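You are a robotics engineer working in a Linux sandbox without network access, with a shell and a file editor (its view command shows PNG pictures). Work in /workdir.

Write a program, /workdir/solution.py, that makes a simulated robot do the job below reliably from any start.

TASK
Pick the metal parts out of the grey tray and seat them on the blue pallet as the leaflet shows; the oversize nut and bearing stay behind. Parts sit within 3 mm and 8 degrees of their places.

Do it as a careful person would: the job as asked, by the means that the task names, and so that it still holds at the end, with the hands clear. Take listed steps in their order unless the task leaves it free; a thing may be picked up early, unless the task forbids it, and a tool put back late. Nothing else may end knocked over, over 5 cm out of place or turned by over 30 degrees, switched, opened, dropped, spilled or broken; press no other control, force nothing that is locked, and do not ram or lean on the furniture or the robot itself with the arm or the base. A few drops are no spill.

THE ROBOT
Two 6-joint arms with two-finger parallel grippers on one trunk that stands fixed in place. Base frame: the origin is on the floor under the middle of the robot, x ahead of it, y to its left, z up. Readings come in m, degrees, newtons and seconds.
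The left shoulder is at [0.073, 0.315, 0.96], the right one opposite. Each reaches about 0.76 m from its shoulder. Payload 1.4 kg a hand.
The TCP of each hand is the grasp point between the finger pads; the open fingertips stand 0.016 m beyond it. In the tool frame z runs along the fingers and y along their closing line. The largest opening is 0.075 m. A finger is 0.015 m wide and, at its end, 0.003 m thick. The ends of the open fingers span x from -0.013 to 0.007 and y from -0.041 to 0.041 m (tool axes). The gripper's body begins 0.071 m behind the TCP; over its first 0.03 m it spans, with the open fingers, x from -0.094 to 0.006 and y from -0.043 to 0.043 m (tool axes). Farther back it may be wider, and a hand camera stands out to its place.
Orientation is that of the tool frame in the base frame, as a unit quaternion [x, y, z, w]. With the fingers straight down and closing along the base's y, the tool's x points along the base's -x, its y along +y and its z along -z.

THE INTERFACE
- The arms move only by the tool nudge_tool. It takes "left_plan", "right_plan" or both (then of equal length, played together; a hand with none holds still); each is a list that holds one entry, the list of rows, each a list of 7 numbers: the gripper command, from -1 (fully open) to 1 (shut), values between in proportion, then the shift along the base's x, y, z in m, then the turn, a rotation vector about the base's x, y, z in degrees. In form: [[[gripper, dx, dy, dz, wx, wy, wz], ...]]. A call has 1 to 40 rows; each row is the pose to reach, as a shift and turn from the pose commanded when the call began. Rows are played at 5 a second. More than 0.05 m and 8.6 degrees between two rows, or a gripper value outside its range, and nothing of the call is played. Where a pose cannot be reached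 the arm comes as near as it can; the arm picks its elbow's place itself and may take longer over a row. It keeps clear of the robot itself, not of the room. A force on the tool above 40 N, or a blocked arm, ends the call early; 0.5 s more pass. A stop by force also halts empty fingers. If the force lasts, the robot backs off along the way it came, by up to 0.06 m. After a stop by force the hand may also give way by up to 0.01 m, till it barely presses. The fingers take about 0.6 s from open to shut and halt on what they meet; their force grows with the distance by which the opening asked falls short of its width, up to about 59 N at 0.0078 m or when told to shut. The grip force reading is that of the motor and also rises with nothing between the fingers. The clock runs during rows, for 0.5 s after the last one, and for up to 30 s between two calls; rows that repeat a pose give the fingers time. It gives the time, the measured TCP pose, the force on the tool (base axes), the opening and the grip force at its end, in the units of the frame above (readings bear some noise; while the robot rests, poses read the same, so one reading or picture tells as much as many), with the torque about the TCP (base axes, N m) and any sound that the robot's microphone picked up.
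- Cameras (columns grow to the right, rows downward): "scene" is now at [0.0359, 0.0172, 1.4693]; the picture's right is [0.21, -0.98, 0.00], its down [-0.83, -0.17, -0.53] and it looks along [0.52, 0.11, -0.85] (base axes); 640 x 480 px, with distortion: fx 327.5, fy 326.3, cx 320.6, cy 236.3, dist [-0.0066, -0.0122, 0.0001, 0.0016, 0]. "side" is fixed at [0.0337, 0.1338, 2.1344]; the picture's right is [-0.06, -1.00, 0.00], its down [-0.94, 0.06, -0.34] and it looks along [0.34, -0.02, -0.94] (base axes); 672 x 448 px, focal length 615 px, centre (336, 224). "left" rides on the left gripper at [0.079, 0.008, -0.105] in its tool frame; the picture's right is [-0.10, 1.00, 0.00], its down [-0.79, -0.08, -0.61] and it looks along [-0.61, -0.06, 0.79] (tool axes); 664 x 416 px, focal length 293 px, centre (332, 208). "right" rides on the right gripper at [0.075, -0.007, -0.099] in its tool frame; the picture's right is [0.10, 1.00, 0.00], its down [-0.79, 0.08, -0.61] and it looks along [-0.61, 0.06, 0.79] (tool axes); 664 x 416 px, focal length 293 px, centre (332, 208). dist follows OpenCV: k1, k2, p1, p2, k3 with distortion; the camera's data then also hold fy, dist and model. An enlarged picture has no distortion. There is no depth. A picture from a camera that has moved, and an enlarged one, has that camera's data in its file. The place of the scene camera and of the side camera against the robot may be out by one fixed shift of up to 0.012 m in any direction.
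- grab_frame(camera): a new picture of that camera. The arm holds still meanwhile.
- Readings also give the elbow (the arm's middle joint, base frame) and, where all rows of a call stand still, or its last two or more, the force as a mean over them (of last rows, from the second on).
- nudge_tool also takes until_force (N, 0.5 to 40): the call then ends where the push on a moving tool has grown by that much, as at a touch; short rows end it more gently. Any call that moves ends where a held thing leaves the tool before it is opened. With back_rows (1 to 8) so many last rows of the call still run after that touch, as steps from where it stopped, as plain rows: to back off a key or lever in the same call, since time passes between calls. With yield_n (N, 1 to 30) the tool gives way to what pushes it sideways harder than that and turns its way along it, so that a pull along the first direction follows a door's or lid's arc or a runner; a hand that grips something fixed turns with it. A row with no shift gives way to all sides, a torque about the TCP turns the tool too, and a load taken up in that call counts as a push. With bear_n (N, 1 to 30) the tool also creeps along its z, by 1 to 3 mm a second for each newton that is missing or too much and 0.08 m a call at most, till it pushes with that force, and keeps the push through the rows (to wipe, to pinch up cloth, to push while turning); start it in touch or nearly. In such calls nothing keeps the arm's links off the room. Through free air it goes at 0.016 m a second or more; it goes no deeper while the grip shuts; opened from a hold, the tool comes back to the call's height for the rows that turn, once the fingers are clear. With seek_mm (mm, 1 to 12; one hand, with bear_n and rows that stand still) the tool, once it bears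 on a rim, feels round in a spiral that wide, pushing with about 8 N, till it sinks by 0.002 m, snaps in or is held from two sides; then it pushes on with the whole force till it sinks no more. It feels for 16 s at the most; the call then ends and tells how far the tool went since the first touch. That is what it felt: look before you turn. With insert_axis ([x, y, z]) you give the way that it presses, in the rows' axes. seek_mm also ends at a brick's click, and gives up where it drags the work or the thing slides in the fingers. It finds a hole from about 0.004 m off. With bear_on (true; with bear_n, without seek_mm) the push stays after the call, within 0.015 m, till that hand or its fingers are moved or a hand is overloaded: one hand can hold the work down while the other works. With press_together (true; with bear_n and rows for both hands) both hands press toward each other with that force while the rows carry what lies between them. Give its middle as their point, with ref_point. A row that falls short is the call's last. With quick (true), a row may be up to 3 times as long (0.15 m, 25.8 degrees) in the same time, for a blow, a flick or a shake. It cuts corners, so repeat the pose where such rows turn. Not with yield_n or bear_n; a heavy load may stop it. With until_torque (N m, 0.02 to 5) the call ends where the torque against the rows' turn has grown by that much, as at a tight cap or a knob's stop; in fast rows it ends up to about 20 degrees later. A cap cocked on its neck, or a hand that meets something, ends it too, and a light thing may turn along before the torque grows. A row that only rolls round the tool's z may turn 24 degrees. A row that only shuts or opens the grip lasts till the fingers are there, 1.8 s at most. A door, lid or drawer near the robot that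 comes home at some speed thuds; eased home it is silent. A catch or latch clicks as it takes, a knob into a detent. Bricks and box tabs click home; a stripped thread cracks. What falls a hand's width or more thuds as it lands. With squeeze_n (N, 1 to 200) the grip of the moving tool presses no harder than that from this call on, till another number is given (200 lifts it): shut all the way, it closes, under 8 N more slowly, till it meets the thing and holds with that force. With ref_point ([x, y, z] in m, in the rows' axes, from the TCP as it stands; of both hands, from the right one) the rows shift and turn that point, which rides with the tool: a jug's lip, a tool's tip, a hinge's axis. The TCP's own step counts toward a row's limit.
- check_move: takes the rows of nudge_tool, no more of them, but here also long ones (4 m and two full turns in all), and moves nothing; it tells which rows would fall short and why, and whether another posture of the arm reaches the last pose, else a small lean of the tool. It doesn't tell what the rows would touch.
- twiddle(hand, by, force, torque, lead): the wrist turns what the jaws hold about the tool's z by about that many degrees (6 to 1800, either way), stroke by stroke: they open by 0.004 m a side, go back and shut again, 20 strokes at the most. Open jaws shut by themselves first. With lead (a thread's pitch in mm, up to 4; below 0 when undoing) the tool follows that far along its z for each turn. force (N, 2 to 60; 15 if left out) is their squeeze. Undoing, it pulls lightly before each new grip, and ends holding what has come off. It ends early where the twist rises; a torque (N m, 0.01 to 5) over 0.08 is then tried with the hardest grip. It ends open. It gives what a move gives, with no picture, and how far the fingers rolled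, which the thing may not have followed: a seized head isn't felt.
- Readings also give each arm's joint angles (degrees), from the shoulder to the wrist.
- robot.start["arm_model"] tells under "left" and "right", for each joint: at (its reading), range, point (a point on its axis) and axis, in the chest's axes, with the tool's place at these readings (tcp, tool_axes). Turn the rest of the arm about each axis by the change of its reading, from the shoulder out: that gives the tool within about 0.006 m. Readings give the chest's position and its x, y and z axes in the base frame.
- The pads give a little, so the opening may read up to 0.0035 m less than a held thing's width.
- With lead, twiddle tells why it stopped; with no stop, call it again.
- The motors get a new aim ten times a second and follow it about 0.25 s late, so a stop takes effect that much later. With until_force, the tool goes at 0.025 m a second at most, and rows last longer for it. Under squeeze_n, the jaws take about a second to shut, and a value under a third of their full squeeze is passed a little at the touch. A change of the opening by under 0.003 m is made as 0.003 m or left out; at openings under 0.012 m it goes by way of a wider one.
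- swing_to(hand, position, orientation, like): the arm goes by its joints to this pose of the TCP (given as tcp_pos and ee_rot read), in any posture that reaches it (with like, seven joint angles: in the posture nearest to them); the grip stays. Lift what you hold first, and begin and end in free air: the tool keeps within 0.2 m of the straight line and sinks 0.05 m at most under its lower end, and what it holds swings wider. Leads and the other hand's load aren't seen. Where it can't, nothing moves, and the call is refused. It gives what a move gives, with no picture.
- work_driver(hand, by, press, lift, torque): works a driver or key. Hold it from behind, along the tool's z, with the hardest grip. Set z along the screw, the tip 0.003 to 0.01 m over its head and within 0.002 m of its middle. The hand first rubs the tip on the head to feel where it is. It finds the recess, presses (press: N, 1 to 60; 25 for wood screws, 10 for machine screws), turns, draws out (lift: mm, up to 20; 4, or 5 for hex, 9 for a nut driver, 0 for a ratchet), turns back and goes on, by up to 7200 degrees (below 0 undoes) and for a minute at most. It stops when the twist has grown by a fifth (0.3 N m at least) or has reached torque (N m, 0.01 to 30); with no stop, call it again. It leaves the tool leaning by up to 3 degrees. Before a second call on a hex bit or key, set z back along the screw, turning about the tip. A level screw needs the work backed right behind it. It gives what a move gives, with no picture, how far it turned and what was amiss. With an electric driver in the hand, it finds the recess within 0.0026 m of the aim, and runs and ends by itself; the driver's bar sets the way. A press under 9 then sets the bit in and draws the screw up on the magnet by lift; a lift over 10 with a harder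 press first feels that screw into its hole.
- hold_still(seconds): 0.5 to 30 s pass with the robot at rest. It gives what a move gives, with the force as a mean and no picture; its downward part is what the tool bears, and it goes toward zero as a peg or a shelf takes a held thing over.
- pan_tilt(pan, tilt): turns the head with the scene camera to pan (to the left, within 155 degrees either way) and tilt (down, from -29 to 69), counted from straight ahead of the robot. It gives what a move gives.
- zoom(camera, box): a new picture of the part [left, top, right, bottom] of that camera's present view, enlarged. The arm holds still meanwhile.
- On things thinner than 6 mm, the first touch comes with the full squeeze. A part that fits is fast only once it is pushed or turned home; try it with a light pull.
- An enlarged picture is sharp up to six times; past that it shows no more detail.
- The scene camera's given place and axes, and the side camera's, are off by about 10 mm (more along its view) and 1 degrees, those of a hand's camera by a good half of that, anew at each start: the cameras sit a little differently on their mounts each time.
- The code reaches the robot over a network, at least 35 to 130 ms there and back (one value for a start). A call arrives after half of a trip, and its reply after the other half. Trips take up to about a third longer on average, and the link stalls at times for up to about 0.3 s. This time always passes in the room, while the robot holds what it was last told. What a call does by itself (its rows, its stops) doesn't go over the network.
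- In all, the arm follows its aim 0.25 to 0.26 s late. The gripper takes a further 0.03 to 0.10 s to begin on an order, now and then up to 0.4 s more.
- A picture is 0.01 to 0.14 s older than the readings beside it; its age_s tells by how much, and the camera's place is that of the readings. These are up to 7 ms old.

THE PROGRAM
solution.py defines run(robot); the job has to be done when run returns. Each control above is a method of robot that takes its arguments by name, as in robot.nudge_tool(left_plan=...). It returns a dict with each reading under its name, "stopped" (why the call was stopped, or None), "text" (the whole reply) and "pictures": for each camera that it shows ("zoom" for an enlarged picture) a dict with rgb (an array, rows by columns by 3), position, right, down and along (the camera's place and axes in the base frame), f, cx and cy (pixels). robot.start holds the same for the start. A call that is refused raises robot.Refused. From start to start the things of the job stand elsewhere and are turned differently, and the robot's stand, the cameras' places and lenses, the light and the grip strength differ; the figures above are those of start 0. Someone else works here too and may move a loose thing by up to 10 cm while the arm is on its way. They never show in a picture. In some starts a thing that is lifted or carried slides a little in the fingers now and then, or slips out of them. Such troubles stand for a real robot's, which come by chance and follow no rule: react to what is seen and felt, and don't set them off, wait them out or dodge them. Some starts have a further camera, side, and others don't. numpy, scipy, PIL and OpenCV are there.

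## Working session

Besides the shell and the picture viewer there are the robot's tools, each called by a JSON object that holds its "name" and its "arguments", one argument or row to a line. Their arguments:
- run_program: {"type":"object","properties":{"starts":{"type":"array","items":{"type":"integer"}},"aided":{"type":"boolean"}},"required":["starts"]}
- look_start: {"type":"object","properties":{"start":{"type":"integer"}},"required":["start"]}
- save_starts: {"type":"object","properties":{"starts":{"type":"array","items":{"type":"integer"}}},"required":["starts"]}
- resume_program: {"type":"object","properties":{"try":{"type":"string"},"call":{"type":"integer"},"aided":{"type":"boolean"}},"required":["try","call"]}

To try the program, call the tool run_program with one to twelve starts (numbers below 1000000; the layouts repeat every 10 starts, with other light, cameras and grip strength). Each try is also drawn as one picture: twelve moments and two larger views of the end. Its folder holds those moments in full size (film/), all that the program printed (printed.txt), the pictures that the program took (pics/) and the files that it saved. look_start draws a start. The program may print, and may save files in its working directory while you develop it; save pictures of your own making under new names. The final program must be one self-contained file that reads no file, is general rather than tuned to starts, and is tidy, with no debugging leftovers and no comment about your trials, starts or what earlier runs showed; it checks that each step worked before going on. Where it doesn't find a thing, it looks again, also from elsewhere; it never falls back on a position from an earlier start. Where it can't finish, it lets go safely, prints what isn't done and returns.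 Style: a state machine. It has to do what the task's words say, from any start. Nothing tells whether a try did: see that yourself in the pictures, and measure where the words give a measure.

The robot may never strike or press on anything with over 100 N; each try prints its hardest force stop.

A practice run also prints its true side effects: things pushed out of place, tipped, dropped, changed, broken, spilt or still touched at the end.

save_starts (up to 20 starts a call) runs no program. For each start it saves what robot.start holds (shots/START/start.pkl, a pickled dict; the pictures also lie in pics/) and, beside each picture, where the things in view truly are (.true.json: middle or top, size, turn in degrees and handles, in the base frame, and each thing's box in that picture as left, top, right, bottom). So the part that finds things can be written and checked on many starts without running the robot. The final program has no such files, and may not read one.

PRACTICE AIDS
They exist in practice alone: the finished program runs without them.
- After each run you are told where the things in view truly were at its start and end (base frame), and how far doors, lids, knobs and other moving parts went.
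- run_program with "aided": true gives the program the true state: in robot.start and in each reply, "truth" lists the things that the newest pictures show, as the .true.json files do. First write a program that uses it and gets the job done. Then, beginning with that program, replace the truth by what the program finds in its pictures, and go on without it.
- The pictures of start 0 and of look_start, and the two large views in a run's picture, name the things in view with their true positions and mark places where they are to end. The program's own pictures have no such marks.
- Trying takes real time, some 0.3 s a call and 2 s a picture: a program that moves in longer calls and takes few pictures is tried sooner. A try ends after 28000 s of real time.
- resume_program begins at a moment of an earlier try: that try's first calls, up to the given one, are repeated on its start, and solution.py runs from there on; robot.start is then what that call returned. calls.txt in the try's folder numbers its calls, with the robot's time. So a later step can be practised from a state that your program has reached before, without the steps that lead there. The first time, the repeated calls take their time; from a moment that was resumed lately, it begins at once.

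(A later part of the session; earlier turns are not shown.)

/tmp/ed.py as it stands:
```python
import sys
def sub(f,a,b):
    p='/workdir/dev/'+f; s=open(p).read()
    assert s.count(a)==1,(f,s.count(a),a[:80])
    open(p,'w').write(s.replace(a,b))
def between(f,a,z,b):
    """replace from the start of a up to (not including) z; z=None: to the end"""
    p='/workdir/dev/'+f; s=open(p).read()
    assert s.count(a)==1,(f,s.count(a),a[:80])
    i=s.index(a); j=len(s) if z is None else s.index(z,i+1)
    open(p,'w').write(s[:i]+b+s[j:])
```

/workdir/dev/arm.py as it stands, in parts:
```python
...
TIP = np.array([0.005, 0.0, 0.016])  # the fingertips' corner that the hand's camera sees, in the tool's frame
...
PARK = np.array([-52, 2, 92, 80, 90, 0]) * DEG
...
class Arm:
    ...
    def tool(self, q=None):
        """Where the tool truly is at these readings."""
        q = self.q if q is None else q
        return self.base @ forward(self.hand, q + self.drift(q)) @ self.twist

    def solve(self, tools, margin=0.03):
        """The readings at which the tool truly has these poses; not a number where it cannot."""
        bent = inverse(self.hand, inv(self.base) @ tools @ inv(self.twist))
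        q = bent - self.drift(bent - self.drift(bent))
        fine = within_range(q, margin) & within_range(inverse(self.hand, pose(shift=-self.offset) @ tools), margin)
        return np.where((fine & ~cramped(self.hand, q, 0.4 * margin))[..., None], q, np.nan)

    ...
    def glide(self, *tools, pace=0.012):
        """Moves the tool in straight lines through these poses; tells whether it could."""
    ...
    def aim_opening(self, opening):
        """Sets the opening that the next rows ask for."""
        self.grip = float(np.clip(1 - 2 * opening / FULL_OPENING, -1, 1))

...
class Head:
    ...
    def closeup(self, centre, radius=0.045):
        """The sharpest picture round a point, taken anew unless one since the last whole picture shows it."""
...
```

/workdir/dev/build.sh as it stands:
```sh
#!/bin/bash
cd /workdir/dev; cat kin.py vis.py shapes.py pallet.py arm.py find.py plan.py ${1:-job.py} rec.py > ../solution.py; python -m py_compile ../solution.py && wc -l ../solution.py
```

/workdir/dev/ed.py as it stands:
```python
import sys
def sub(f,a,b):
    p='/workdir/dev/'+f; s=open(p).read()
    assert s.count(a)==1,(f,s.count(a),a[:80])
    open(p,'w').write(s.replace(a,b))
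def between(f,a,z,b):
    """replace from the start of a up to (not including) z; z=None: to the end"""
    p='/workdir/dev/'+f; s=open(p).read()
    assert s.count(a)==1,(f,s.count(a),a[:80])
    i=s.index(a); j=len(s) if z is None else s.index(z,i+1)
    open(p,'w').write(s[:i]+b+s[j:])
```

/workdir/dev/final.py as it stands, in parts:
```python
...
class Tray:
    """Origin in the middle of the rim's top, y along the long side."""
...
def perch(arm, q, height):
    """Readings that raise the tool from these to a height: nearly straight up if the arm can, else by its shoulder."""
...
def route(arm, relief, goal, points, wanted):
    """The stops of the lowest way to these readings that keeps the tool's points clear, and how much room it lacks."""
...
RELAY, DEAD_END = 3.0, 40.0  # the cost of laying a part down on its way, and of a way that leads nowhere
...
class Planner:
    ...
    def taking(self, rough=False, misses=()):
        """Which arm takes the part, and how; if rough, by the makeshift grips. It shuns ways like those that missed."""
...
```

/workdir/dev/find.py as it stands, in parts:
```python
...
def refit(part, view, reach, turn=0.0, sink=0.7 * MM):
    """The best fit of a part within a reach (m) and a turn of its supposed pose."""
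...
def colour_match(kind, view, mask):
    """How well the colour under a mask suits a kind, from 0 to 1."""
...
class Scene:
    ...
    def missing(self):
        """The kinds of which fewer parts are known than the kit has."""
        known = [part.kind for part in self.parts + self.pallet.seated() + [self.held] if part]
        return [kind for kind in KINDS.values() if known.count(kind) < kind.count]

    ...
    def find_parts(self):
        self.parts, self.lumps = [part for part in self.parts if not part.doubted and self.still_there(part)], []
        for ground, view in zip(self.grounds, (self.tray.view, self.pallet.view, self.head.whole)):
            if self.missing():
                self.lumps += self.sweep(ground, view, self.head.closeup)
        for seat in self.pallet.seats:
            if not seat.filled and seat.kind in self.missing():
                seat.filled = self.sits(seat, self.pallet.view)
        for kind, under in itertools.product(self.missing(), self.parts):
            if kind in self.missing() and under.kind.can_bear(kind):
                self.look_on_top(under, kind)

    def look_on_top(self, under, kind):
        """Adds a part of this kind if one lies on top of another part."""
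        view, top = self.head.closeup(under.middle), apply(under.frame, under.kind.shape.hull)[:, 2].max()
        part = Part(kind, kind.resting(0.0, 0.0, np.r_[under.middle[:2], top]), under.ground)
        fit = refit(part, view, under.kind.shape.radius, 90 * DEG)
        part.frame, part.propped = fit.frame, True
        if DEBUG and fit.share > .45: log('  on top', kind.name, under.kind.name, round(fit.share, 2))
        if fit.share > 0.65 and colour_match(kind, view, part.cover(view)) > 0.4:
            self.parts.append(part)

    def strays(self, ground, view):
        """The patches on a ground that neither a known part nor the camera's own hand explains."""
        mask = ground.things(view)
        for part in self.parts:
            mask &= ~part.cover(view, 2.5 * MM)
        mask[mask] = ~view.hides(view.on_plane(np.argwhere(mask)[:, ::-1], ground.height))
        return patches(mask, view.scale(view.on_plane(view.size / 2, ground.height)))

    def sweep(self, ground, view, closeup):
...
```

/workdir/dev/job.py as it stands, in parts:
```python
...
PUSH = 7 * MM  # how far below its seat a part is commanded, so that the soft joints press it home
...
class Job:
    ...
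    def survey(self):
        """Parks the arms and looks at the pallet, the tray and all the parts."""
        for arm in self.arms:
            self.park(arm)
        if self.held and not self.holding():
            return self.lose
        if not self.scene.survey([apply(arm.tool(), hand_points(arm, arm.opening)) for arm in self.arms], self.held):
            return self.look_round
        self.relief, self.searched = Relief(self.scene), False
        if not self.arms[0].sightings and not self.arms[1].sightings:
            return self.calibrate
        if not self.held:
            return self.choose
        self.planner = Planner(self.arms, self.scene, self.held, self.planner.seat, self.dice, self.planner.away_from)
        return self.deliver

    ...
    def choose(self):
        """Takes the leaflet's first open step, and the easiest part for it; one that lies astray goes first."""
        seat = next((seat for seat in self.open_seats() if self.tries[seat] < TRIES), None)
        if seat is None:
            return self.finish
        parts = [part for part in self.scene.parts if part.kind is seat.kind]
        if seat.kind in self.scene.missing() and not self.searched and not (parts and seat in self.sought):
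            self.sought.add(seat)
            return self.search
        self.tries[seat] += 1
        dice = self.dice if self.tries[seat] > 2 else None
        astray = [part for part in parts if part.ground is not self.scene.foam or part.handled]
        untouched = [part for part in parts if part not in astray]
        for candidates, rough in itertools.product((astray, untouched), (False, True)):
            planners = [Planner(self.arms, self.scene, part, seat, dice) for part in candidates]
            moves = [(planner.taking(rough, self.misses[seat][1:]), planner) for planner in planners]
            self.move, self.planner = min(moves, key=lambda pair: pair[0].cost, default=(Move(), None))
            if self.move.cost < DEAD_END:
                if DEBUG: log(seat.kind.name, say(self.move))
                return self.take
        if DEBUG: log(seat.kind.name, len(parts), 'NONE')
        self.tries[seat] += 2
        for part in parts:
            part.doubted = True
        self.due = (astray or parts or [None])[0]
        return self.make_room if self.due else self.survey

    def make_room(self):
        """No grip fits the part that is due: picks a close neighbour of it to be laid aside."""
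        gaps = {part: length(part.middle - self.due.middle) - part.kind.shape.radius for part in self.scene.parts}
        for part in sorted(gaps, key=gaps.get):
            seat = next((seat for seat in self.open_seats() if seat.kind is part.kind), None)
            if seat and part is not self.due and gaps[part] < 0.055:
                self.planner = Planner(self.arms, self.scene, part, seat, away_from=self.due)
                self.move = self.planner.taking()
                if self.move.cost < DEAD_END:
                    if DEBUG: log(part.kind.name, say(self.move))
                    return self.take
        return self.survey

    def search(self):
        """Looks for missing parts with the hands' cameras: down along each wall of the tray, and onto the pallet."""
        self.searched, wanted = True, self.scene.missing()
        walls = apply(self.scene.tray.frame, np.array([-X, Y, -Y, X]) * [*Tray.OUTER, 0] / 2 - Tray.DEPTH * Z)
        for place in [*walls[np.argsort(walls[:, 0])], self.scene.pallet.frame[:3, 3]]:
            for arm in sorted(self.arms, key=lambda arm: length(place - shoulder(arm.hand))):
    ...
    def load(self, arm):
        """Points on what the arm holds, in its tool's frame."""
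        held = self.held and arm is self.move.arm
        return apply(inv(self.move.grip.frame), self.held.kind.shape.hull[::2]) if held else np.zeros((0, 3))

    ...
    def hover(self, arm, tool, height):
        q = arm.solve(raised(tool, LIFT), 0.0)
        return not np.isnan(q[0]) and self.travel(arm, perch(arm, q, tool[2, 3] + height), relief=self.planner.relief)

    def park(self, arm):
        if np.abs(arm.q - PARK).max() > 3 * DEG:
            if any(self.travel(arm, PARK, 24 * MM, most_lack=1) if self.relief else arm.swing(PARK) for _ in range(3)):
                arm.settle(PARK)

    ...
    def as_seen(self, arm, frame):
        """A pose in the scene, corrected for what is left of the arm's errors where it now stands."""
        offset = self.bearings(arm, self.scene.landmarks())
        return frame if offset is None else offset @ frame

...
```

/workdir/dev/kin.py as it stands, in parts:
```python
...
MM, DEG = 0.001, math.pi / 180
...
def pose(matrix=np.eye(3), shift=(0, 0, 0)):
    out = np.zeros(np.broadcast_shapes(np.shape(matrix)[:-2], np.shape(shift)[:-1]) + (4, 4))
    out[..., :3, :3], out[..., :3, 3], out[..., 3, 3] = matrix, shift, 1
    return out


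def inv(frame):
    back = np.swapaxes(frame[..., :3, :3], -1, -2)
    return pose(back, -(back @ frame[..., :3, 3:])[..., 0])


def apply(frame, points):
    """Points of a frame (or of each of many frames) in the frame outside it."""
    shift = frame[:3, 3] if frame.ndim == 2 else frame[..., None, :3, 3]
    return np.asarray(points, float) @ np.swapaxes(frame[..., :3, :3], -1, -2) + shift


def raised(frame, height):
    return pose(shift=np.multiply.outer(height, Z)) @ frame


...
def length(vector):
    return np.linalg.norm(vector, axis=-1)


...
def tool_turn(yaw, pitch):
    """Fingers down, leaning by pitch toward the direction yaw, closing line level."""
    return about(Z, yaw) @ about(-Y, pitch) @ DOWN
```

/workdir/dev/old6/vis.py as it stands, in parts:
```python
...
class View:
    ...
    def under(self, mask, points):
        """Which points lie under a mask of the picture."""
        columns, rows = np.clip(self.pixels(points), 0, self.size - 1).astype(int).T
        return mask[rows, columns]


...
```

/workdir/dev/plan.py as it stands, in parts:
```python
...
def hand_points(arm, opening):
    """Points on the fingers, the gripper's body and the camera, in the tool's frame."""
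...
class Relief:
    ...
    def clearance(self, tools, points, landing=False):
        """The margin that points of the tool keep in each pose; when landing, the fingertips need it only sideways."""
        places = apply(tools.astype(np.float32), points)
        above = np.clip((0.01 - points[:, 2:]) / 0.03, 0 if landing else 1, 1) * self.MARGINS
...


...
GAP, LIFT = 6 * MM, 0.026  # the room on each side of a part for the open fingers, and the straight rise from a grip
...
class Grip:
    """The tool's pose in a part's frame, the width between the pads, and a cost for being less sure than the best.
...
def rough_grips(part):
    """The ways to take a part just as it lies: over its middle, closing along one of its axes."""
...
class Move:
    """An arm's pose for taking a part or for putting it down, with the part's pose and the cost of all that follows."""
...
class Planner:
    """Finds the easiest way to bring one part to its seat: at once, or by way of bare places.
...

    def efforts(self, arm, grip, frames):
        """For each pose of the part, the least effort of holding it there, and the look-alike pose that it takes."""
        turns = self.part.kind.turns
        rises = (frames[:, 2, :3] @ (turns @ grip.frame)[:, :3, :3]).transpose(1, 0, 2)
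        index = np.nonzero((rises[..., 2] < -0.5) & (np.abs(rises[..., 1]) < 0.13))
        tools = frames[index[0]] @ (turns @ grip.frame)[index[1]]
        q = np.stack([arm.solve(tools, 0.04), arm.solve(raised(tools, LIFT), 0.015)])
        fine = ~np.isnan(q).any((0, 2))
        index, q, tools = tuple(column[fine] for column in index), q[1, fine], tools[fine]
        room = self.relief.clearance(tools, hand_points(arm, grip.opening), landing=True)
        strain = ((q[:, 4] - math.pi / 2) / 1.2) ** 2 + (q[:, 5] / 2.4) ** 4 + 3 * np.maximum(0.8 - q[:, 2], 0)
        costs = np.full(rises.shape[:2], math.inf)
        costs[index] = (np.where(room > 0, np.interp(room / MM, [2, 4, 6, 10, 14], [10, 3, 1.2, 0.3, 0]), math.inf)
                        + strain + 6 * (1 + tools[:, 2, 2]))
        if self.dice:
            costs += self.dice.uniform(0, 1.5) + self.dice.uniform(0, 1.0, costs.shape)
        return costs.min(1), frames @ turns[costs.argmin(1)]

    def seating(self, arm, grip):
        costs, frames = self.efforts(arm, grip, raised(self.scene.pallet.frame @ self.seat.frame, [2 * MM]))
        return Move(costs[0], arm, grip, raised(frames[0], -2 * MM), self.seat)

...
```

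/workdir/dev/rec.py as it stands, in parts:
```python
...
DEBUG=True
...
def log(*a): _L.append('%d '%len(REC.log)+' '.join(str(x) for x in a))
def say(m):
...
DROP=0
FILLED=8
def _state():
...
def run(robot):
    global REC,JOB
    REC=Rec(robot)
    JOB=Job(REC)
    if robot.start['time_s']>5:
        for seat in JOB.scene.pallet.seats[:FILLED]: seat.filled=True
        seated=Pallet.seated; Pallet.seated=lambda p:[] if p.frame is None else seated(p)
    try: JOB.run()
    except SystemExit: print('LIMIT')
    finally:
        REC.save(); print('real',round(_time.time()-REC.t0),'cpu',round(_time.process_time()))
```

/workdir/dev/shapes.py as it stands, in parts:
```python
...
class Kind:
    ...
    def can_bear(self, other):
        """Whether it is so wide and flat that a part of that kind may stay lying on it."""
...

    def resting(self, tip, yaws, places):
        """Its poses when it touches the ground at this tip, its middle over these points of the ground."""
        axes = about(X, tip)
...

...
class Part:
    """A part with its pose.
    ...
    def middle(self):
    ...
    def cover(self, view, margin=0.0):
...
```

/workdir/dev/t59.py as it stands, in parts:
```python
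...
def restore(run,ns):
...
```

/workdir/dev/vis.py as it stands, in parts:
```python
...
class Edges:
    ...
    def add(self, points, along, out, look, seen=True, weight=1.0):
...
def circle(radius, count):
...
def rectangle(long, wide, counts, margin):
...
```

View /tmp/m.png

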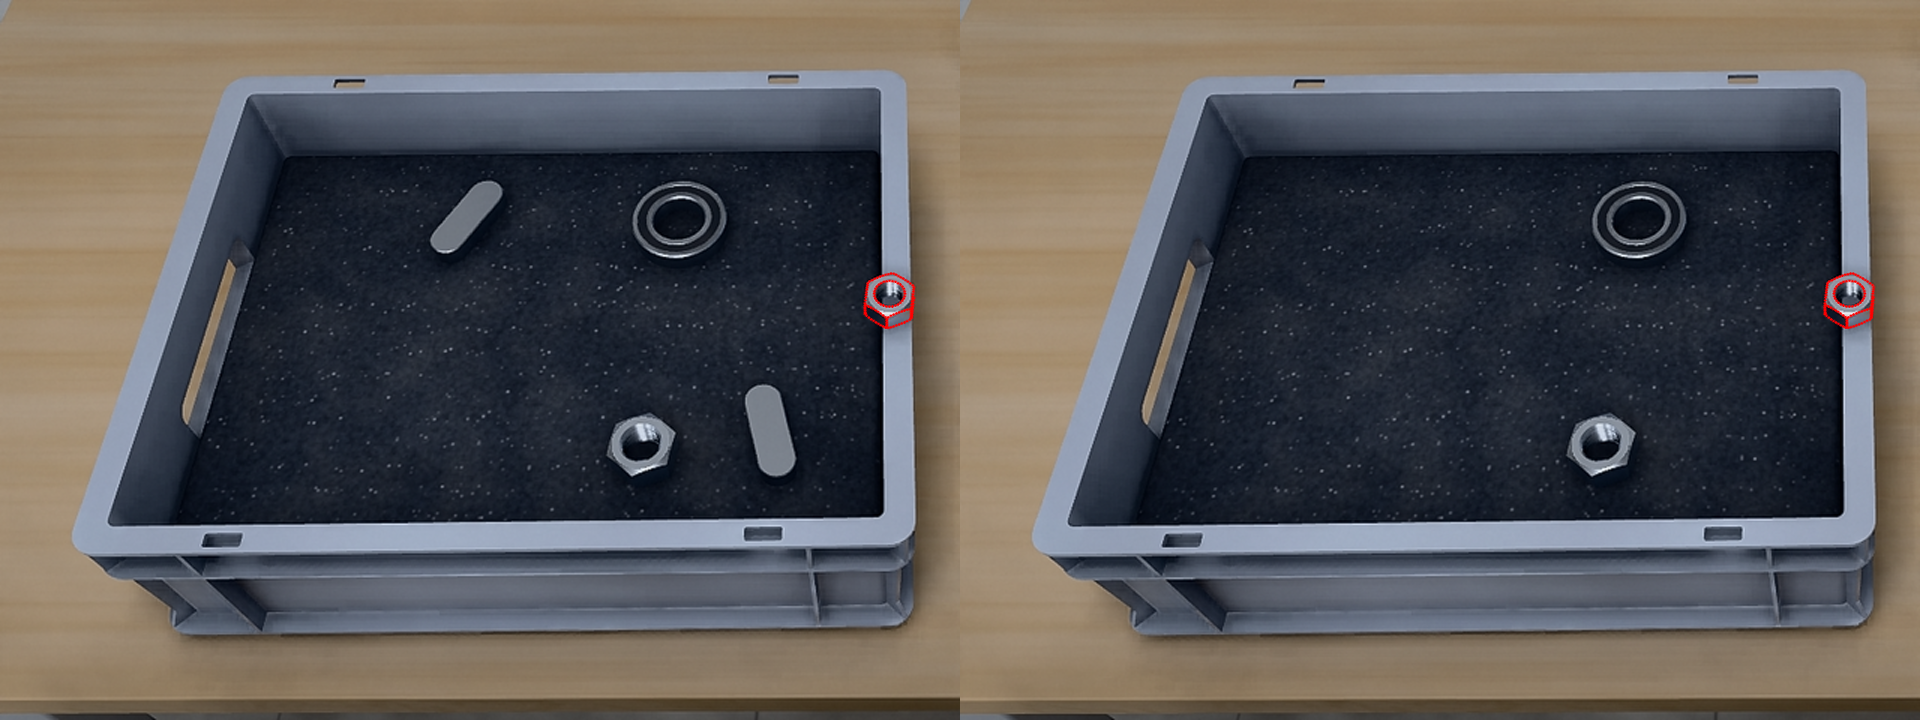

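```bash
cd /workdir/dev; export OMP_NUM_THREADS=1; grep -n "def tool_turn" -A6 kin.py; grep -n "def grid" -A4 kin.py; grep -n "def raised" -A5 kin.py; grep -n "def pose" -A9 kin.py; cat > /tmp/e.py <<'EOF'
from ed import *
between('find.py','''        for kind, under in itertools.product(self.missing(), self.parts):''','''    def strays(self''','''        for kind, under in itertools.product(self.missing(), self.parts):
            if kind in self.missing() and under.kind.can_bear(kind):
                top = np.r_[under.middle[:2], apply(under.frame, under.kind.shape.hull)[:, 2].max()]
                self.look_on_top(kind, self.head.closeup(top), top, under.kind.shape.radius, under.ground)

    def look_on_rim(self):
        """Looks for missing parts all along the top of the tray's wall."""
        tops = apply(self.tray.frame, rectangle(*np.add(Tray.OUTER, Tray.INNER) / 2, (8, 11), 0.015)[0])
        for kind, top in itertools.product(self.missing(), tops):
            if kind in self.missing() and kind.leans.size:
                self.look_on_top(kind, self.tray.view, top, 0.02, self.foam)

    def look_on_top(self, kind, view, top, reach, ground):
        """Adds a part of this kind if one lies flat within reach of a place on top of another thing."""
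        part = Part(kind, kind.resting(0.0, 0.0, top), ground)
        fit = refit(part, view, reach, 90 * DEG)
        part.frame, part.propped = fit.frame, True
        if DEBUG and fit.share > .55: log('  on top', kind.name, top * 1e3, round(fit.share, 2))
        if fit.share > (0.6 if kind.hue else 0.7) and colour_match(kind, view, part.cover(view)) > 0.4:
            self.parts.append(part)

''')
between('plan.py','''    def efforts(self, arm, grip, frames):''','''    def seating(self''','''    def strain(self, arm, tools, opening):
        """The effort of bringing the hand down into each of these poses; it is endless without reach or room."""
        q = np.stack([arm.solve(tools, 0.04), arm.solve(raised(tools, LIFT), 0.015)])
        fine, costs = ~np.isnan(q).any((0, 2)), np.full(len(tools), math.inf)
        q, tools = q[1, fine], tools[fine]
        room = self.relief.clearance(tools, hand_points(arm, opening), landing=True)
        joints = ((q[:, 4] - math.pi / 2) / 1.2) ** 2 + (q[:, 5] / 2.4) ** 4 + 3 * np.maximum(0.8 - q[:, 2], 0)
        costs[fine] = (np.where(room > 0, np.interp(room / MM, [2, 4, 6, 10, 14], [10, 3, 1.2, 0.3, 0]), math.inf)
                       + joints + 6 * (1 + tools[:, 2, 2]))
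        return costs

    def efforts(self, arm, grip, frames):
        """For each pose of the part, the least effort of holding it there, and the look-alike pose that it takes."""
        turns = self.part.kind.turns
        rises = (frames[:, 2, :3] @ (turns @ grip.frame)[:, :3, :3]).transpose(1, 0, 2)
        index = np.nonzero((rises[..., 2] < -0.5) & (np.abs(rises[..., 1]) < 0.13))
        costs = np.full(rises.shape[:2], math.inf)
        costs[index] = self.strain(arm, frames[index[0]] @ (turns @ grip.frame)[index[1]], grip.opening)
        if self.dice:
            costs += self.dice.uniform(0, 1.5) + self.dice.uniform(0, 1.0, costs.shape)
        return costs.min(1), frames @ turns[costs.argmin(1)]

''')
open('/workdir/dev/plan.py','a').write('''
    def best_pull(self):
        """The short way over its ground that brings the part to where it is easiest to grip, or None."""
        part, pulls = self.part, np.vstack([circle(reach, 16)[0] for reach in (0.035, 0.06)])
        costs = np.min([self.efforts(arm, grip, pose(shift=pulls) @ part.frame)[0] + grip.cost
                        for arm in self.arms for grip in [*self.grips, *rough_grips(part)]], 0) + 60 * length(pulls)
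        for share in (0.6, 1):
            cells = self.relief.cells(apply(part.frame, part.kind.shape.hull) + share * pulls[:, None])
            clear = (np.abs(self.relief.heights[cells] - part.ground.height) < MM) & (self.relief.inland[cells] > 0.03)
            costs[~clear.all(1)] = math.inf
        return pulls[costs.argmin()] if costs.min() < math.inf else None

    def dragging(self, pull):
        """Which arm lays its shut fingertips on top of the part for this pull, and how."""
        part, offsets = self.part, np.array([0 * X, *circle(7 * MM, 6)[0]])
        top = np.r_[part.middle[:2], apply(part.frame, part.kind.shape.hull)[:, 2].max()]
        axes = np.array([tool_turn(yaw * DEG, pitch * DEG) for yaw in range(0, 360, 15) for pitch in range(-45, 46, 15)])
        moves = []
        for arm, offset in itertools.product(self.arms, offsets):
            tools = pose(axes, top + offset - axes @ (TIP * Z))
            costs = self.strain(arm, tools, 0) + self.strain(arm, pose(shift=pull) @ tools, 0) + 3.0 * offset.any()
            moves.append(Move(costs.min(), arm, Grip(inv(part.frame) @ tools[costs.argmin()], 0), part.frame))
        return min(moves, key=lambda move: move.cost)
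''')
sub('job.py','''                    return self.take
        return self.survey

    def search(self):
        """Looks for missing parts with the hands' cameras: down along each wall of the tray, and onto the pallet."""
        self.searched, wanted = True, self.scene.missing()
        walls = apply(self.scene.tray.frame, np.array([-X, Y, -Y, X]) * [*Tray.OUTER, 0] / 2 - Tray.DEPTH * Z)
        for place in [*walls[np.argsort(walls[:, 0])], self.scene.pallet.frame[:3, 3]]:
''','''                    return self.take
        return self.drag

    def drag(self):
        """No neighbour is in the way of a grip: presses the shut fingertips on the part and pulls it into the open."""
        self.planner = Planner(self.arms, self.scene, self.due, None)
        pull = self.planner.best_pull()
        move = Move() if pull is None else self.planner.dragging(pull)
        if DEBUG: log('DRAG', pull if pull is None else pull * 1e3, move.cost < math.inf and say(move))
        if move.cost < math.inf:
            move.arm.aim_opening(0)
            if self.hover(move.arm, move.tool, 0.06):
                pressed = raised(self.as_seen(move.arm, move.tool), -PUSH)
                pulled = pose(shift=pull) @ pressed
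                move.arm.glide(raised(pressed, LIFT), pressed, pulled, raised(pulled, PUSH + LIFT), pace=0.006)
        return self.survey

    def search(self):
        """Looks for missing parts on the tray's rim; then with the hands' cameras along its walls and on the pallet."""
        self.searched, wanted = True, self.scene.missing()
        self.scene.look_on_rim()
        walls = apply(self.scene.tray.frame, np.array([-X, Y, -Y, X]) * [*Tray.OUTER, 0] / 2 - Tray.DEPTH * Z)
        for place in [*walls[np.argsort(walls[:, 0])], self.scene.pallet.frame[:3, 3]]:
            if self.scene.missing() != wanted:
                break
''')
sub('job.py','''                self.park(arm)
            if self.scene.missing() != wanted:
                break
''','''                self.park(arm)
''')
sub('rec.py','FILLED=8','FILLED=10')
EOF
PYTHONPATH=. python /tmp/e.py; cat t67.py; grep -n "^55[0-9] " ../runs/030_start108/log.txt | head -5; sed -n '543,548p' ../runs/030_start108/calls.txt
```

```text
167:def tool_turn(yaw, pitch):
168-    """Fingers down, leaning by pitch toward the direction yaw, closing line level."""
169-    return about(Z, yaw) @ about(-Y, pitch) @ DOWN
99:def grid(*axes):
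100-    return np.stack(np.meshgrid(*axes, indexing="ij"), -1).reshape(-1, len(axes))
101-
102-
103-def corners(half_sizes):
57:def raised(frame, height):
58-    return pose(shift=np.multiply.outer(height, Z)) @ frame
59-
60-
61-def turned(frame, matrix):
62-    """The frame turned about its own origin, by a rotation given in the outer axes."""
40:def pose(matrix=np.eye(3), shift=(0, 0, 0)):
41-    out = np.zeros(np.broadcast_shapes(np.shape(matrix)[:-2], np.shape(shift)[:-1]) + (4, 4))
42-    out[..., :3, :3], out[..., :3, 3], out[..., 3, 3] = matrix, shift, 1
43-    return out
44-
45-
46-def inv(frame):
47-    back = np.swapaxes(frame[..., :3, :3], -1, -2)
48-    return pose(back, -(back @ frame[..., :3, 3:])[..., 0])
49-
# planner + route on displaced parts
from t59 import *
import t50
rng=np.random.default_rng(int(sys.argv[2])); stats=collections.Counter()
def hull2(p): return cv2.convexHull(apply(p.frame,p.kind.shape.hull)[:,:2].astype(np.float32))
def gap(h,g):
    pts=np.vstack([np.linspace(a,b,6) for a,b in zip(h[:,0],np.roll(h[:,0],1,0))]); return -max(cv2.pointPolygonTest(g,tuple(map(float,x)),True) for x in pts)
def routable(m,relief):
    arm=m.arm; arm.q=PARK; q=arm.solve(raised(m.tool,LIFT),0.0)
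    return not np.isnan(q[0]) and route(arm,relief,perch(arm,q,m.tool[2,3]+.06),hand_points(arm,m.grip.opening),14*MM)[1]<=.59
for run in sys.argv[1].split(','):
    sc,link=restore(run,[]); all_=list(sc.parts); order=[]
    for s in sc.pallet.seats: order.append(next(p for p in all_ if p.kind is s.kind and p not in order))
    for n in range(int(sys.argv[3])):
        k=rng.integers(12); seat=sc.pallet.seats[k]
        for i,s in enumerate(sc.pallet.seats): s.filled=i<k
        others=[p for p in all_ if p not in order[:k+1]]; p0=order[k]; table=rng.uniform()<.5
        T=sc.tray.frame[:3,3]; P=sc.pallet.frame[:3,3]
        while True:
            a=rng.uniform(0,6.28); d=rng.uniform(.04,.1)*np.array([np.cos(a),np.sin(a),0])
            if table:
                base=np.array([.37,(T[1]-.2+P[1]+.1)/2,sc.table.height]); p=Part(p0.kind,p0.kind.resting(p0.kind.rests[0],rng.uniform(0,6.28),base+d),sc.table)
                g=min(gap(hull2(p),cv2.convexHull(o[:,:2].astype(np.float32))) for o in(sc.tray.outline(Tray.OUTER),apply(sc.pallet.frame,sc.pallet.box)))
            else:
                p=Part(p0.kind,pose(rot(rng.uniform(-.5,.5)*Z),p0.middle+d)@pose(shift=-p0.middle)@p0.frame,sc.foam)
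                loc=apply(inv(sc.tray.frame)@p.frame,p.kind.shape.hull)[:,:2]; g=min((np.array(Tray.FOAM)/2-np.abs(loc)).min(),*[min(gap(hull2(p),hull2(o)),gap(hull2(o),hull2(p))) for o in others])
            if g>.003: break
        sc.parts=others+[p]; res='none'
        for rough in(False,True):
            pl=Planner(link.arms,sc,p,seat); m=pl.taking(rough)
            if m.cost<DEAD_END: res=('rough' if rough else 'ok')+('' if routable(m,pl.relief) else '-noroute'); break
        if res=='none':
            for o in others:
                s2=next((s for s in sc.pallet.seats if s.kind is o.kind and not s.filled),None)
                if s2 and length(o.middle-p.middle)-o.kind.shape.radius<.055:
                    sc.parts=[x for x in others if x is not o]+[p]
                    if min(Planner(link.arms,sc,p,seat).taking(r).cost for r in(False,True))<DEAD_END: res='room'; break
        stats[p.ground.name,res]+=1
        if res not in('ok','rough'): print(run[-2:],res,p.kind.name,p.ground.name,p.middle,'gap %.0f'%(g*1e3),'in tray',apply(inv(sc.tray.frame),p.middle)[:2],flush=True)
print(sorted(stats.items()))
374:551   sits nut 0.19 0.69 1.0
375:554 choose
376:554 search
377:556   pallet  0.81 [ 0.4  0.8  0.  -0.1  0.   0.1] 512.08
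543 1037.5 s nudge_tool
544 1038.7 s nudge_tool
545 1040.0 s nudge_tool
546 1041.6 s nudge_tool
547 1048.2 s nudge_tool
548 1049.0 s swing_to
```

```bash
cd /workdir/dev; export OMP_NUM_THREADS=1; grep -h "on top" ../runs/0[23]*/log.txt | awk '{$1=""; print}' | sort | uniq -c | sort -k1nr | head -20; cat > t83.py <<'EOF'
# parts hard against the tray's walls, inside and outside: is there a grip, or a drag and then a grip?
from t59 import *
rng=np.random.default_rng(int(sys.argv[2])); stats=collections.Counter()
def routable(m,relief):
    arm=m.arm; arm.q=PARK; q=arm.solve(raised(m.tool,LIFT),0.0)
    return not np.isnan(q[0]) and route(arm,relief,perch(arm,q,m.tool[2,3]+.06),hand_points(arm,m.grip.opening),14*MM)[1]<=.59
for run in sys.argv[1].split(','):
    sc,link=restore(run,[]); all_=list(sc.parts)
    for n in range(int(sys.argv[3])):
        k=rng.choice([0,0,2,4,6,7,8,10,10]); seat=sc.pallet.seats[k]; kind=seat.kind; table=rng.uniform()<.5
        for i,s in enumerate(sc.pallet.seats): s.filled=i<k
        toward=apply(inv(sc.tray.frame),sc.pallet.frame[:3,3]); side=np.sign(toward[1])*Y if table else np.array([X,-X,Y,-Y])[rng.integers(4)]
        g=sc.table if table else sc.foam; half=np.array([*(Tray.OUTER if table else Tray.FOAM),0])/2
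        place=apply(sc.tray.frame,side*half+np.cross(Z,side)*half*rng.uniform(-.7,.7)); place[2]=g.height
        p=Part(kind,kind.resting(kind.rests[0],rng.uniform(0,6.28),place),g); out=sc.tray.frame[:3,:3]@side*(1 if table else -1)
        p.frame=pose(shift=out*(-((apply(p.frame,kind.shape.hull)-place)@out).min()+(rng.uniform(-.006,.01) if table else rng.uniform(0,.01))))@p.frame
        sc.parts=[p]; t=time.time()
        def grip(): return min(Planner(link.arms,sc,p,seat).taking(r).cost for r in(False,True))<DEAD_END
        if grip(): res='grip'
        else:
            pl=Planner(link.arms,sc,p,None); t=time.time(); pull=pl.best_pull(); m=Move() if pull is None else pl.dragging(pull); t=time.time()-t
            res='nopull' if pull is None else 'nodrag' if m.cost==math.inf else 'noroute' if not routable(m,pl.relief) else 'drag'
            print(run[-2:],kind.name,g.name,p.middle,res,pull,round(m.cost,1),'%.0fs'%t,end=' ')
            if res=='drag': p.frame=pose(shift=pull)@p.frame; res+=str(grip())
            print(res,flush=True)
        stats[kind.name,res]+=1
print(sorted(stats.items()))
EOF
(timeout 550 python t83.py 030_start103 0 22 > /tmp/o0 2>&1 & timeout 550 python t83.py 028_start88 1 22 > /tmp/o1 2>&1; wait); cut -c1-330 /tmp/o0 /tmp/o1
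```

```text
      2  on top nut oversize nut 0.45
      2  on top nut oversize nut 0.46
      2  on top nut oversize nut 0.47
      1  on top nut bearing 0.45
      1  on top nut bearing 0.48
      1  on top nut oversize bearing 0.86
      1  on top nut oversize nut 0.49
030_start103 14 True 11s missing [] filled 0 []
03 key table [ 0.44  -0.181  0.754] drag [ 0.029 -0.019  0.   ] 0.7 1s dragTrue
03 key tray [0.554 0.203 0.818] drag [-0.019 -0.029  0.   ] 0.8 1s dragTrue
03 key table [ 0.573 -0.183  0.754] drag [-0.033 -0.05   0.   ] 0.9 1s dragTrue
[(('bearing', 'grip'), 2), (('bush', 'grip'), 3), (('collar', 'grip'), 3), (('key', 'dragTrue'), 3), (('key', 'grip'), 6), (('nut', 'grip'), 2), (('pulley', 'grip'), 2), (('screw', 'grip'), 1)]
028_start88 14 True 11s missing [] filled 0 []
88 screw table [ 0.423 -0.017  0.752] drag [ 0.012 -0.059  0.   ] 4.3 1s dragTrue
88 screw tray [0.323 0.185 0.816] drag [0.029 0.019 0.   ] 1.2 1s dragTrue
88 key table [ 0.518 -0.036  0.75 ] drag [-0.05  -0.033  0.   ] 1.3 1s dragTrue
88 screw table [ 0.483 -0.022  0.752] drag [-0.012 -0.059  0.   ] 1.3 1s dragTrue
88 screw table [ 0.491 -0.029  0.752] drag [-0.012 -0.059  0.   ] 0.9 1s dragTrue
[(('bearing', 'grip'), 1), (('bush', 'grip'), 3), (('key', 'dragTrue'), 1), (('key', 'grip'), 4), (('pulley', 'grip'), 6), (('screw', 'dragTrue'), 4), (('screw', 'grip'), 3)]
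```

```bash
cd /workdir/dev; cat > /tmp/e.py <<'EOF'
from ed import *
sub('rec.py','seats[:FILLED]',"seats[:FILLED[int(robot.start['time_s'])//100]]")
sub('rec.py','FILLED=10','FILLED={8:10,10:9}')
EOF
PYTHONPATH=. python /tmp/e.py; ./build.sh
```

```text
2325 ../solution.py
```

{"name": "resume_program", "arguments": {
  "try": "030_start103",
  "call": 457,
  "aided": true
}}

```text
start 103: the program ran to its end; ended at 1356 s after 235 calls; force stops 0; side effects: none; picture: runs/037_start103/film.png
truly, at the start (base frame, m): kit pallet middle [0.433, -0.393, 0.761], turned 93.0 degrees; cap screw middle [0.474, 0.161, 0.812], turned 9.0 degrees; cap screw middle [0.472, -0.065, 0.812], turned -14.0 degrees; bronze bush middle [0.549, 0.174, 0.817], turned -90.0 degrees; bronze bush middle [0.477, 0.01, 0.817], turned -90.0 degrees; shaft collar middle [0.549, -0.086, 0.811], turned 110.0 degrees; shaft collar middle [0.406, 0.045, 0.811], turned -15.0 degrees; toothed pulley middle [0.47, 0.082, 0.817], turned -90.0 degrees; ball bearing middle [0.4, 0.111, 0.811], turned -90.0 degrees; steel nut middle [0.554, 0.044, 0.811], turned -76.0 degrees; steel nut middle [0.393, 0.175, 0.811], turned -49.0 degrees; parallel key middle [0.544, 0.104, 0.81], turned -28.0 degrees; parallel key middle [0.403, -0.079, 0.81], turned 14.0 degrees; oversize nut middle [0.393, -0.013, 0.813], turned -70.0 degrees; oversize bearing middle [0.541, -0.02, 0.811], turned -90.0 degrees; grey picking tray middle [0.468, 0.046, 0.799], turned 0.0 degrees
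truly, at the end (base frame, m): kit pallet middle [0.433, -0.393, 0.761], turned 93.0 degrees; cap screw middle [0.385, -0.491, 0.775], turned 73.0 degrees; cap screw middle [0.382, -0.435, 0.775], turned 23.0 degrees; bronze bush middle [0.374, -0.304, 0.777], turned 145.0 degrees; bronze bush middle [0.377, -0.366, 0.777], turned -120.0 degrees; shaft collar middle [0.435, -0.432, 0.772], turned -80.0 degrees; shaft collar middle [0.438, -0.488, 0.772], turned -73.0 degrees; toothed pulley middle [0.432, -0.367, 0.778], turned -144.0 degrees; ball bearing middle [0.426, -0.302, 0.767], turned 16.0 degrees; steel nut middle [0.492, -0.487, 0.766], turned -87.0 degrees; steel nut middle [0.49, -0.436, 0.766], turned 153.0 degrees; parallel key middle [0.486, -0.372, 0.767], turned -87.0 degrees; parallel key middle [0.482, -0.302, 0.767], turned 92.0 degrees
All twelve parts are seated.
real 438 cpu 132
```

{"name": "resume_program", "arguments": {
  "try": "030_start108",
  "call": 548,
  "aided": true
}}

```text
start 108: the program ran to its end; ended at 1368 s after 160 calls; force stops 0; side effects: none; picture: runs/038_start108/film.png
truly, at the start (base frame, m): kit pallet middle [0.459, -0.278, 0.761], turned 152.0 degrees; cap screw middle [0.448, 0.31, 0.812], turned 9.0 degrees; cap screw middle [0.447, 0.084, 0.812], turned -14.0 degrees; bronze bush middle [0.523, 0.324, 0.817], turned -89.0 degrees; bronze bush middle [0.451, 0.159, 0.817], turned -89.0 degrees; shaft collar middle [0.524, 0.064, 0.811], turned 111.0 degrees; shaft collar middle [0.381, 0.195, 0.811], turned -14.0 degrees; toothed pulley middle [0.444, 0.231, 0.817], turned -89.0 degrees; ball bearing middle [0.374, 0.26, 0.811], turned -89.0 degrees; steel nut middle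 [0.529, 0.194, 0.811], turned -75.0 degrees; steel nut middle [0.367, 0.324, 0.811], turned -48.0 degrees; parallel key middle [0.518, 0.254, 0.81], turned -27.0 degrees; parallel key middle [0.378, 0.071, 0.81], turned 15.0 degrees; oversize nut middle [0.367, 0.136, 0.813], turned -69.0 degrees; oversize bearing middle [0.515, 0.13, 0.811], turned -89.0 degrees; grey picking tray middle [0.443, 0.195, 0.799], turned 1.0 degrees
truly, at the end (base frame, m): kit pallet middle [0.487, -0.194, 0.761], turned 150.0 degrees; cap screw middle [0.543, -0.289, 0.775], turned 85.0 degrees; cap screw middle [0.494, -0.26, 0.775], turned 53.0 degrees; bronze bush middle [0.38, -0.195, 0.777], turned -145.0 degrees; bronze bush middle [0.433, -0.226, 0.777], turned -165.0 degrees; shaft collar middle [0.522, -0.215, 0.772], turned 118.0 degrees; shaft collar middle [0.57, -0.242, 0.772], turned -29.0 degrees; toothed pulley middle [0.464, -0.181, 0.778], turned -87.0 degrees; ball bearing middle [0.406, -0.15, 0.767], turned -161.0 degrees; steel nut middle [0.554, -0.171, 0.766], turned -90.0 degrees; steel nut middle [0.599, -0.197, 0.766], turned -29.0 degrees; parallel key middle [0.438, -0.103, 0.767], turned -30.0 degrees; parallel key middle [0.499, -0.139, 0.767], turned -30.0 degrees; oversize nut middle [0.367, 0.136, 0.813], turned -69.0 degrees; grey picking tray middle [0.443, 0.195, 0.799], turned 1.0 degrees
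All twelve parts are seated.
real 306 cpu 80
```

```bash
cd /workdir/dev; python lg.py 037_start103,038_start108 | cut -c1-520; n=$(grep -m1 DRAG ../runs/037_start103/log.txt | cut -d' ' -f1); python - $n <<'EOF'
import pickle,sys
R=pickle.load(open('/workdir/runs/037_start103/rec.pkl','rb')); n=int(sys.argv[1])
for i in range(n-1,n+9):
    l=R['log'][i]; print(i+1,l[0],l[2].get('right_tcp_pos'),l[2].get('right_force'),[(t['centre'],t['yaw']) for t in l[2].get('truth',[]) if 'key' in t['name'] and t['centre'][2]<.76])
EOF
```

```text
== 037_start103
|sits key 0.31 2.54 1.0 1.37 18.98| |sits key 0.35 2.55 1.0 1.46 5.34| |calibrate| P.93[4 -6 8 0 1 1] P.92 P.89 P.92 P.92 P.75[2 -1 8 1 -3 2] P.73 P.74[-7 0 -1 -0 -1 0] P.80 P.82 P.90[5 -3 -8 0 -1 1] P.84 P.83 |swept table None 0.0 [ 281.9 -606.6 758.4]| |sits key 0.34 2.38 1.0 1.18 8.88| |sits key 0.37 2.14 1.0 1.39 6.31| |search| P.88 P.92 P.88 
84 key L4.3 a21 t22 j-6 @0.55,0.10,0.81 P.86 T.91 . g19.0 > L3.9 a21 t21 j26 @0.46,-0.06,0.81 P.69 d0 |still key 0.27 0.14| |sits key 0.33 2.22 1.0 1.31 19.14| |sits key 0.37 2.21 1.0 1.41 6.46| 
106 key R0.4 a0 t0 j47 @0.46,-0.06,0.81 P.86 T.89 . g19.2 > R0.4 a0 t0 j75 seat H.81 P.66 H.72 P.74 . i-0 |sits key 0.37 2.1 1.0 1.41 6.38| |search| P.92 P.85 P.87 |swept table None 0.0 [ 730.3 -173.3 758.4]| 
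149 key 1 NONE |make_room| |drag| 
149 DRAG [ 29.1 -19.4 0. ] R1.0 a-14 t-14 j83 @0.48,-0.18,0.75 P.77 |swept table ('key', 18) 0.21 [ 494.3 -196.4 758.4]| |sits key 0.38 2.08 1.0 1.44 6.49| |search| P.90 P.88 P.86 
175 key R12.4 a-11 t-11 j70 @0.50,-0.19,0.75 P.76 T.66 . g55.1 > R4.3 a-11 t-11 j0 seat |ROUTE LACKS 0.57| H.76[1 -0 -2 -0 -4 0] P.86 > R7.0 a-15 t-15 j-42 @0.41,-0.08,0.81 P.82 d1 
201 key R2.1 a0 t0 j35 @0.41,-0.08,0.81 P.84 T.88 . g19.2 > R1.3 a0 t0 j84 seat H.85 P.81 H.73 P.81 ..... i3 w0 |finish|
== 038_start108
|sits nut 0.19 0.66 1.0 3.09 6.78| |calibrate| P.84[4 -6 1 3 -5 -2] P.93[1 -2 -10 0 1 -0] P.90[-4 -6 0 0 0 -0] P.92 P.90 P.78 P.82 P.79 P.81 P.85 P.86 P.84 P.82 P.90 P.90 P.91 |sits nut 0.17 0.68 1.0 3.33 6.39| |search| |on top nut [433.8 -0.5 858.6] 0.79| 
72 nut R0.9 a21 t22 j-17 @0.44,0.00,0.86 P.88 T.95 . g22.8 > R0.4 a21 t22 j-16 seat H.92 P.80 H.91 P.75 ..... i1 
101 key R0.6 a11 t12 j32 @0.38,0.07,0.81 P.90 T.90 . g19.2 > R0.5 a11 t11 j47 seat |SETTLE False [ 0. 0.9 -3.2 1.6 0.1 0. ]| H.84 P.81 H.87 P.81 . i0 
128 key L1.2 a21 t22 j-21 @0.53,0.25,0.81 P.88 T.91 . g18.9 > L0.7 a21 t21 j19 seat H.81 P.89 H.83 P.89 .... m[1 1 -5] i-0 |finish|
149 swing_to [0.2188, -0.5033, 1.0233] [-0.9, 2.0, -0.7] [([0.473, -0.176, 0.746], 29.0)]
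150 nudge_tool [0.4781, -0.1785, 0.8241] [-5.1, -1.1, -0.3] [([0.473, -0.176, 0.746], 29.0)]
151 grab_frame None None [([0.473, -0.176, 0.746], 29.0)]
152 nudge_tool [0.5053, -0.198, 0.7892] [2.4, 0.2, -3.2] [([0.497, -0.186, 0.746], 29.0)]
153 nudge_tool [0.5041, -0.1981, 0.8074] [-0.3, 0.5, -1.9] [([0.497, -0.186, 0.746], 29.0)]
154 nudge_tool [0.2192, -0.5049, 1.0241] [3.6, -2.1, 2.0] [([0.497, -0.186, 0.746], 29.0)]
155 swing_to [0.2199, -0.5046, 1.0237] [-0.7, 0.7, -0.4] [([0.497, -0.186, 0.746], 29.0)]
156 grab_frame None None [([0.497, -0.186, 0.746], 29.0)]
157 zoom None None [([0.497, -0.186, 0.746], 29.0)]
158 zoom None None [([0.497, -0.186, 0.746], 29.0)]
```

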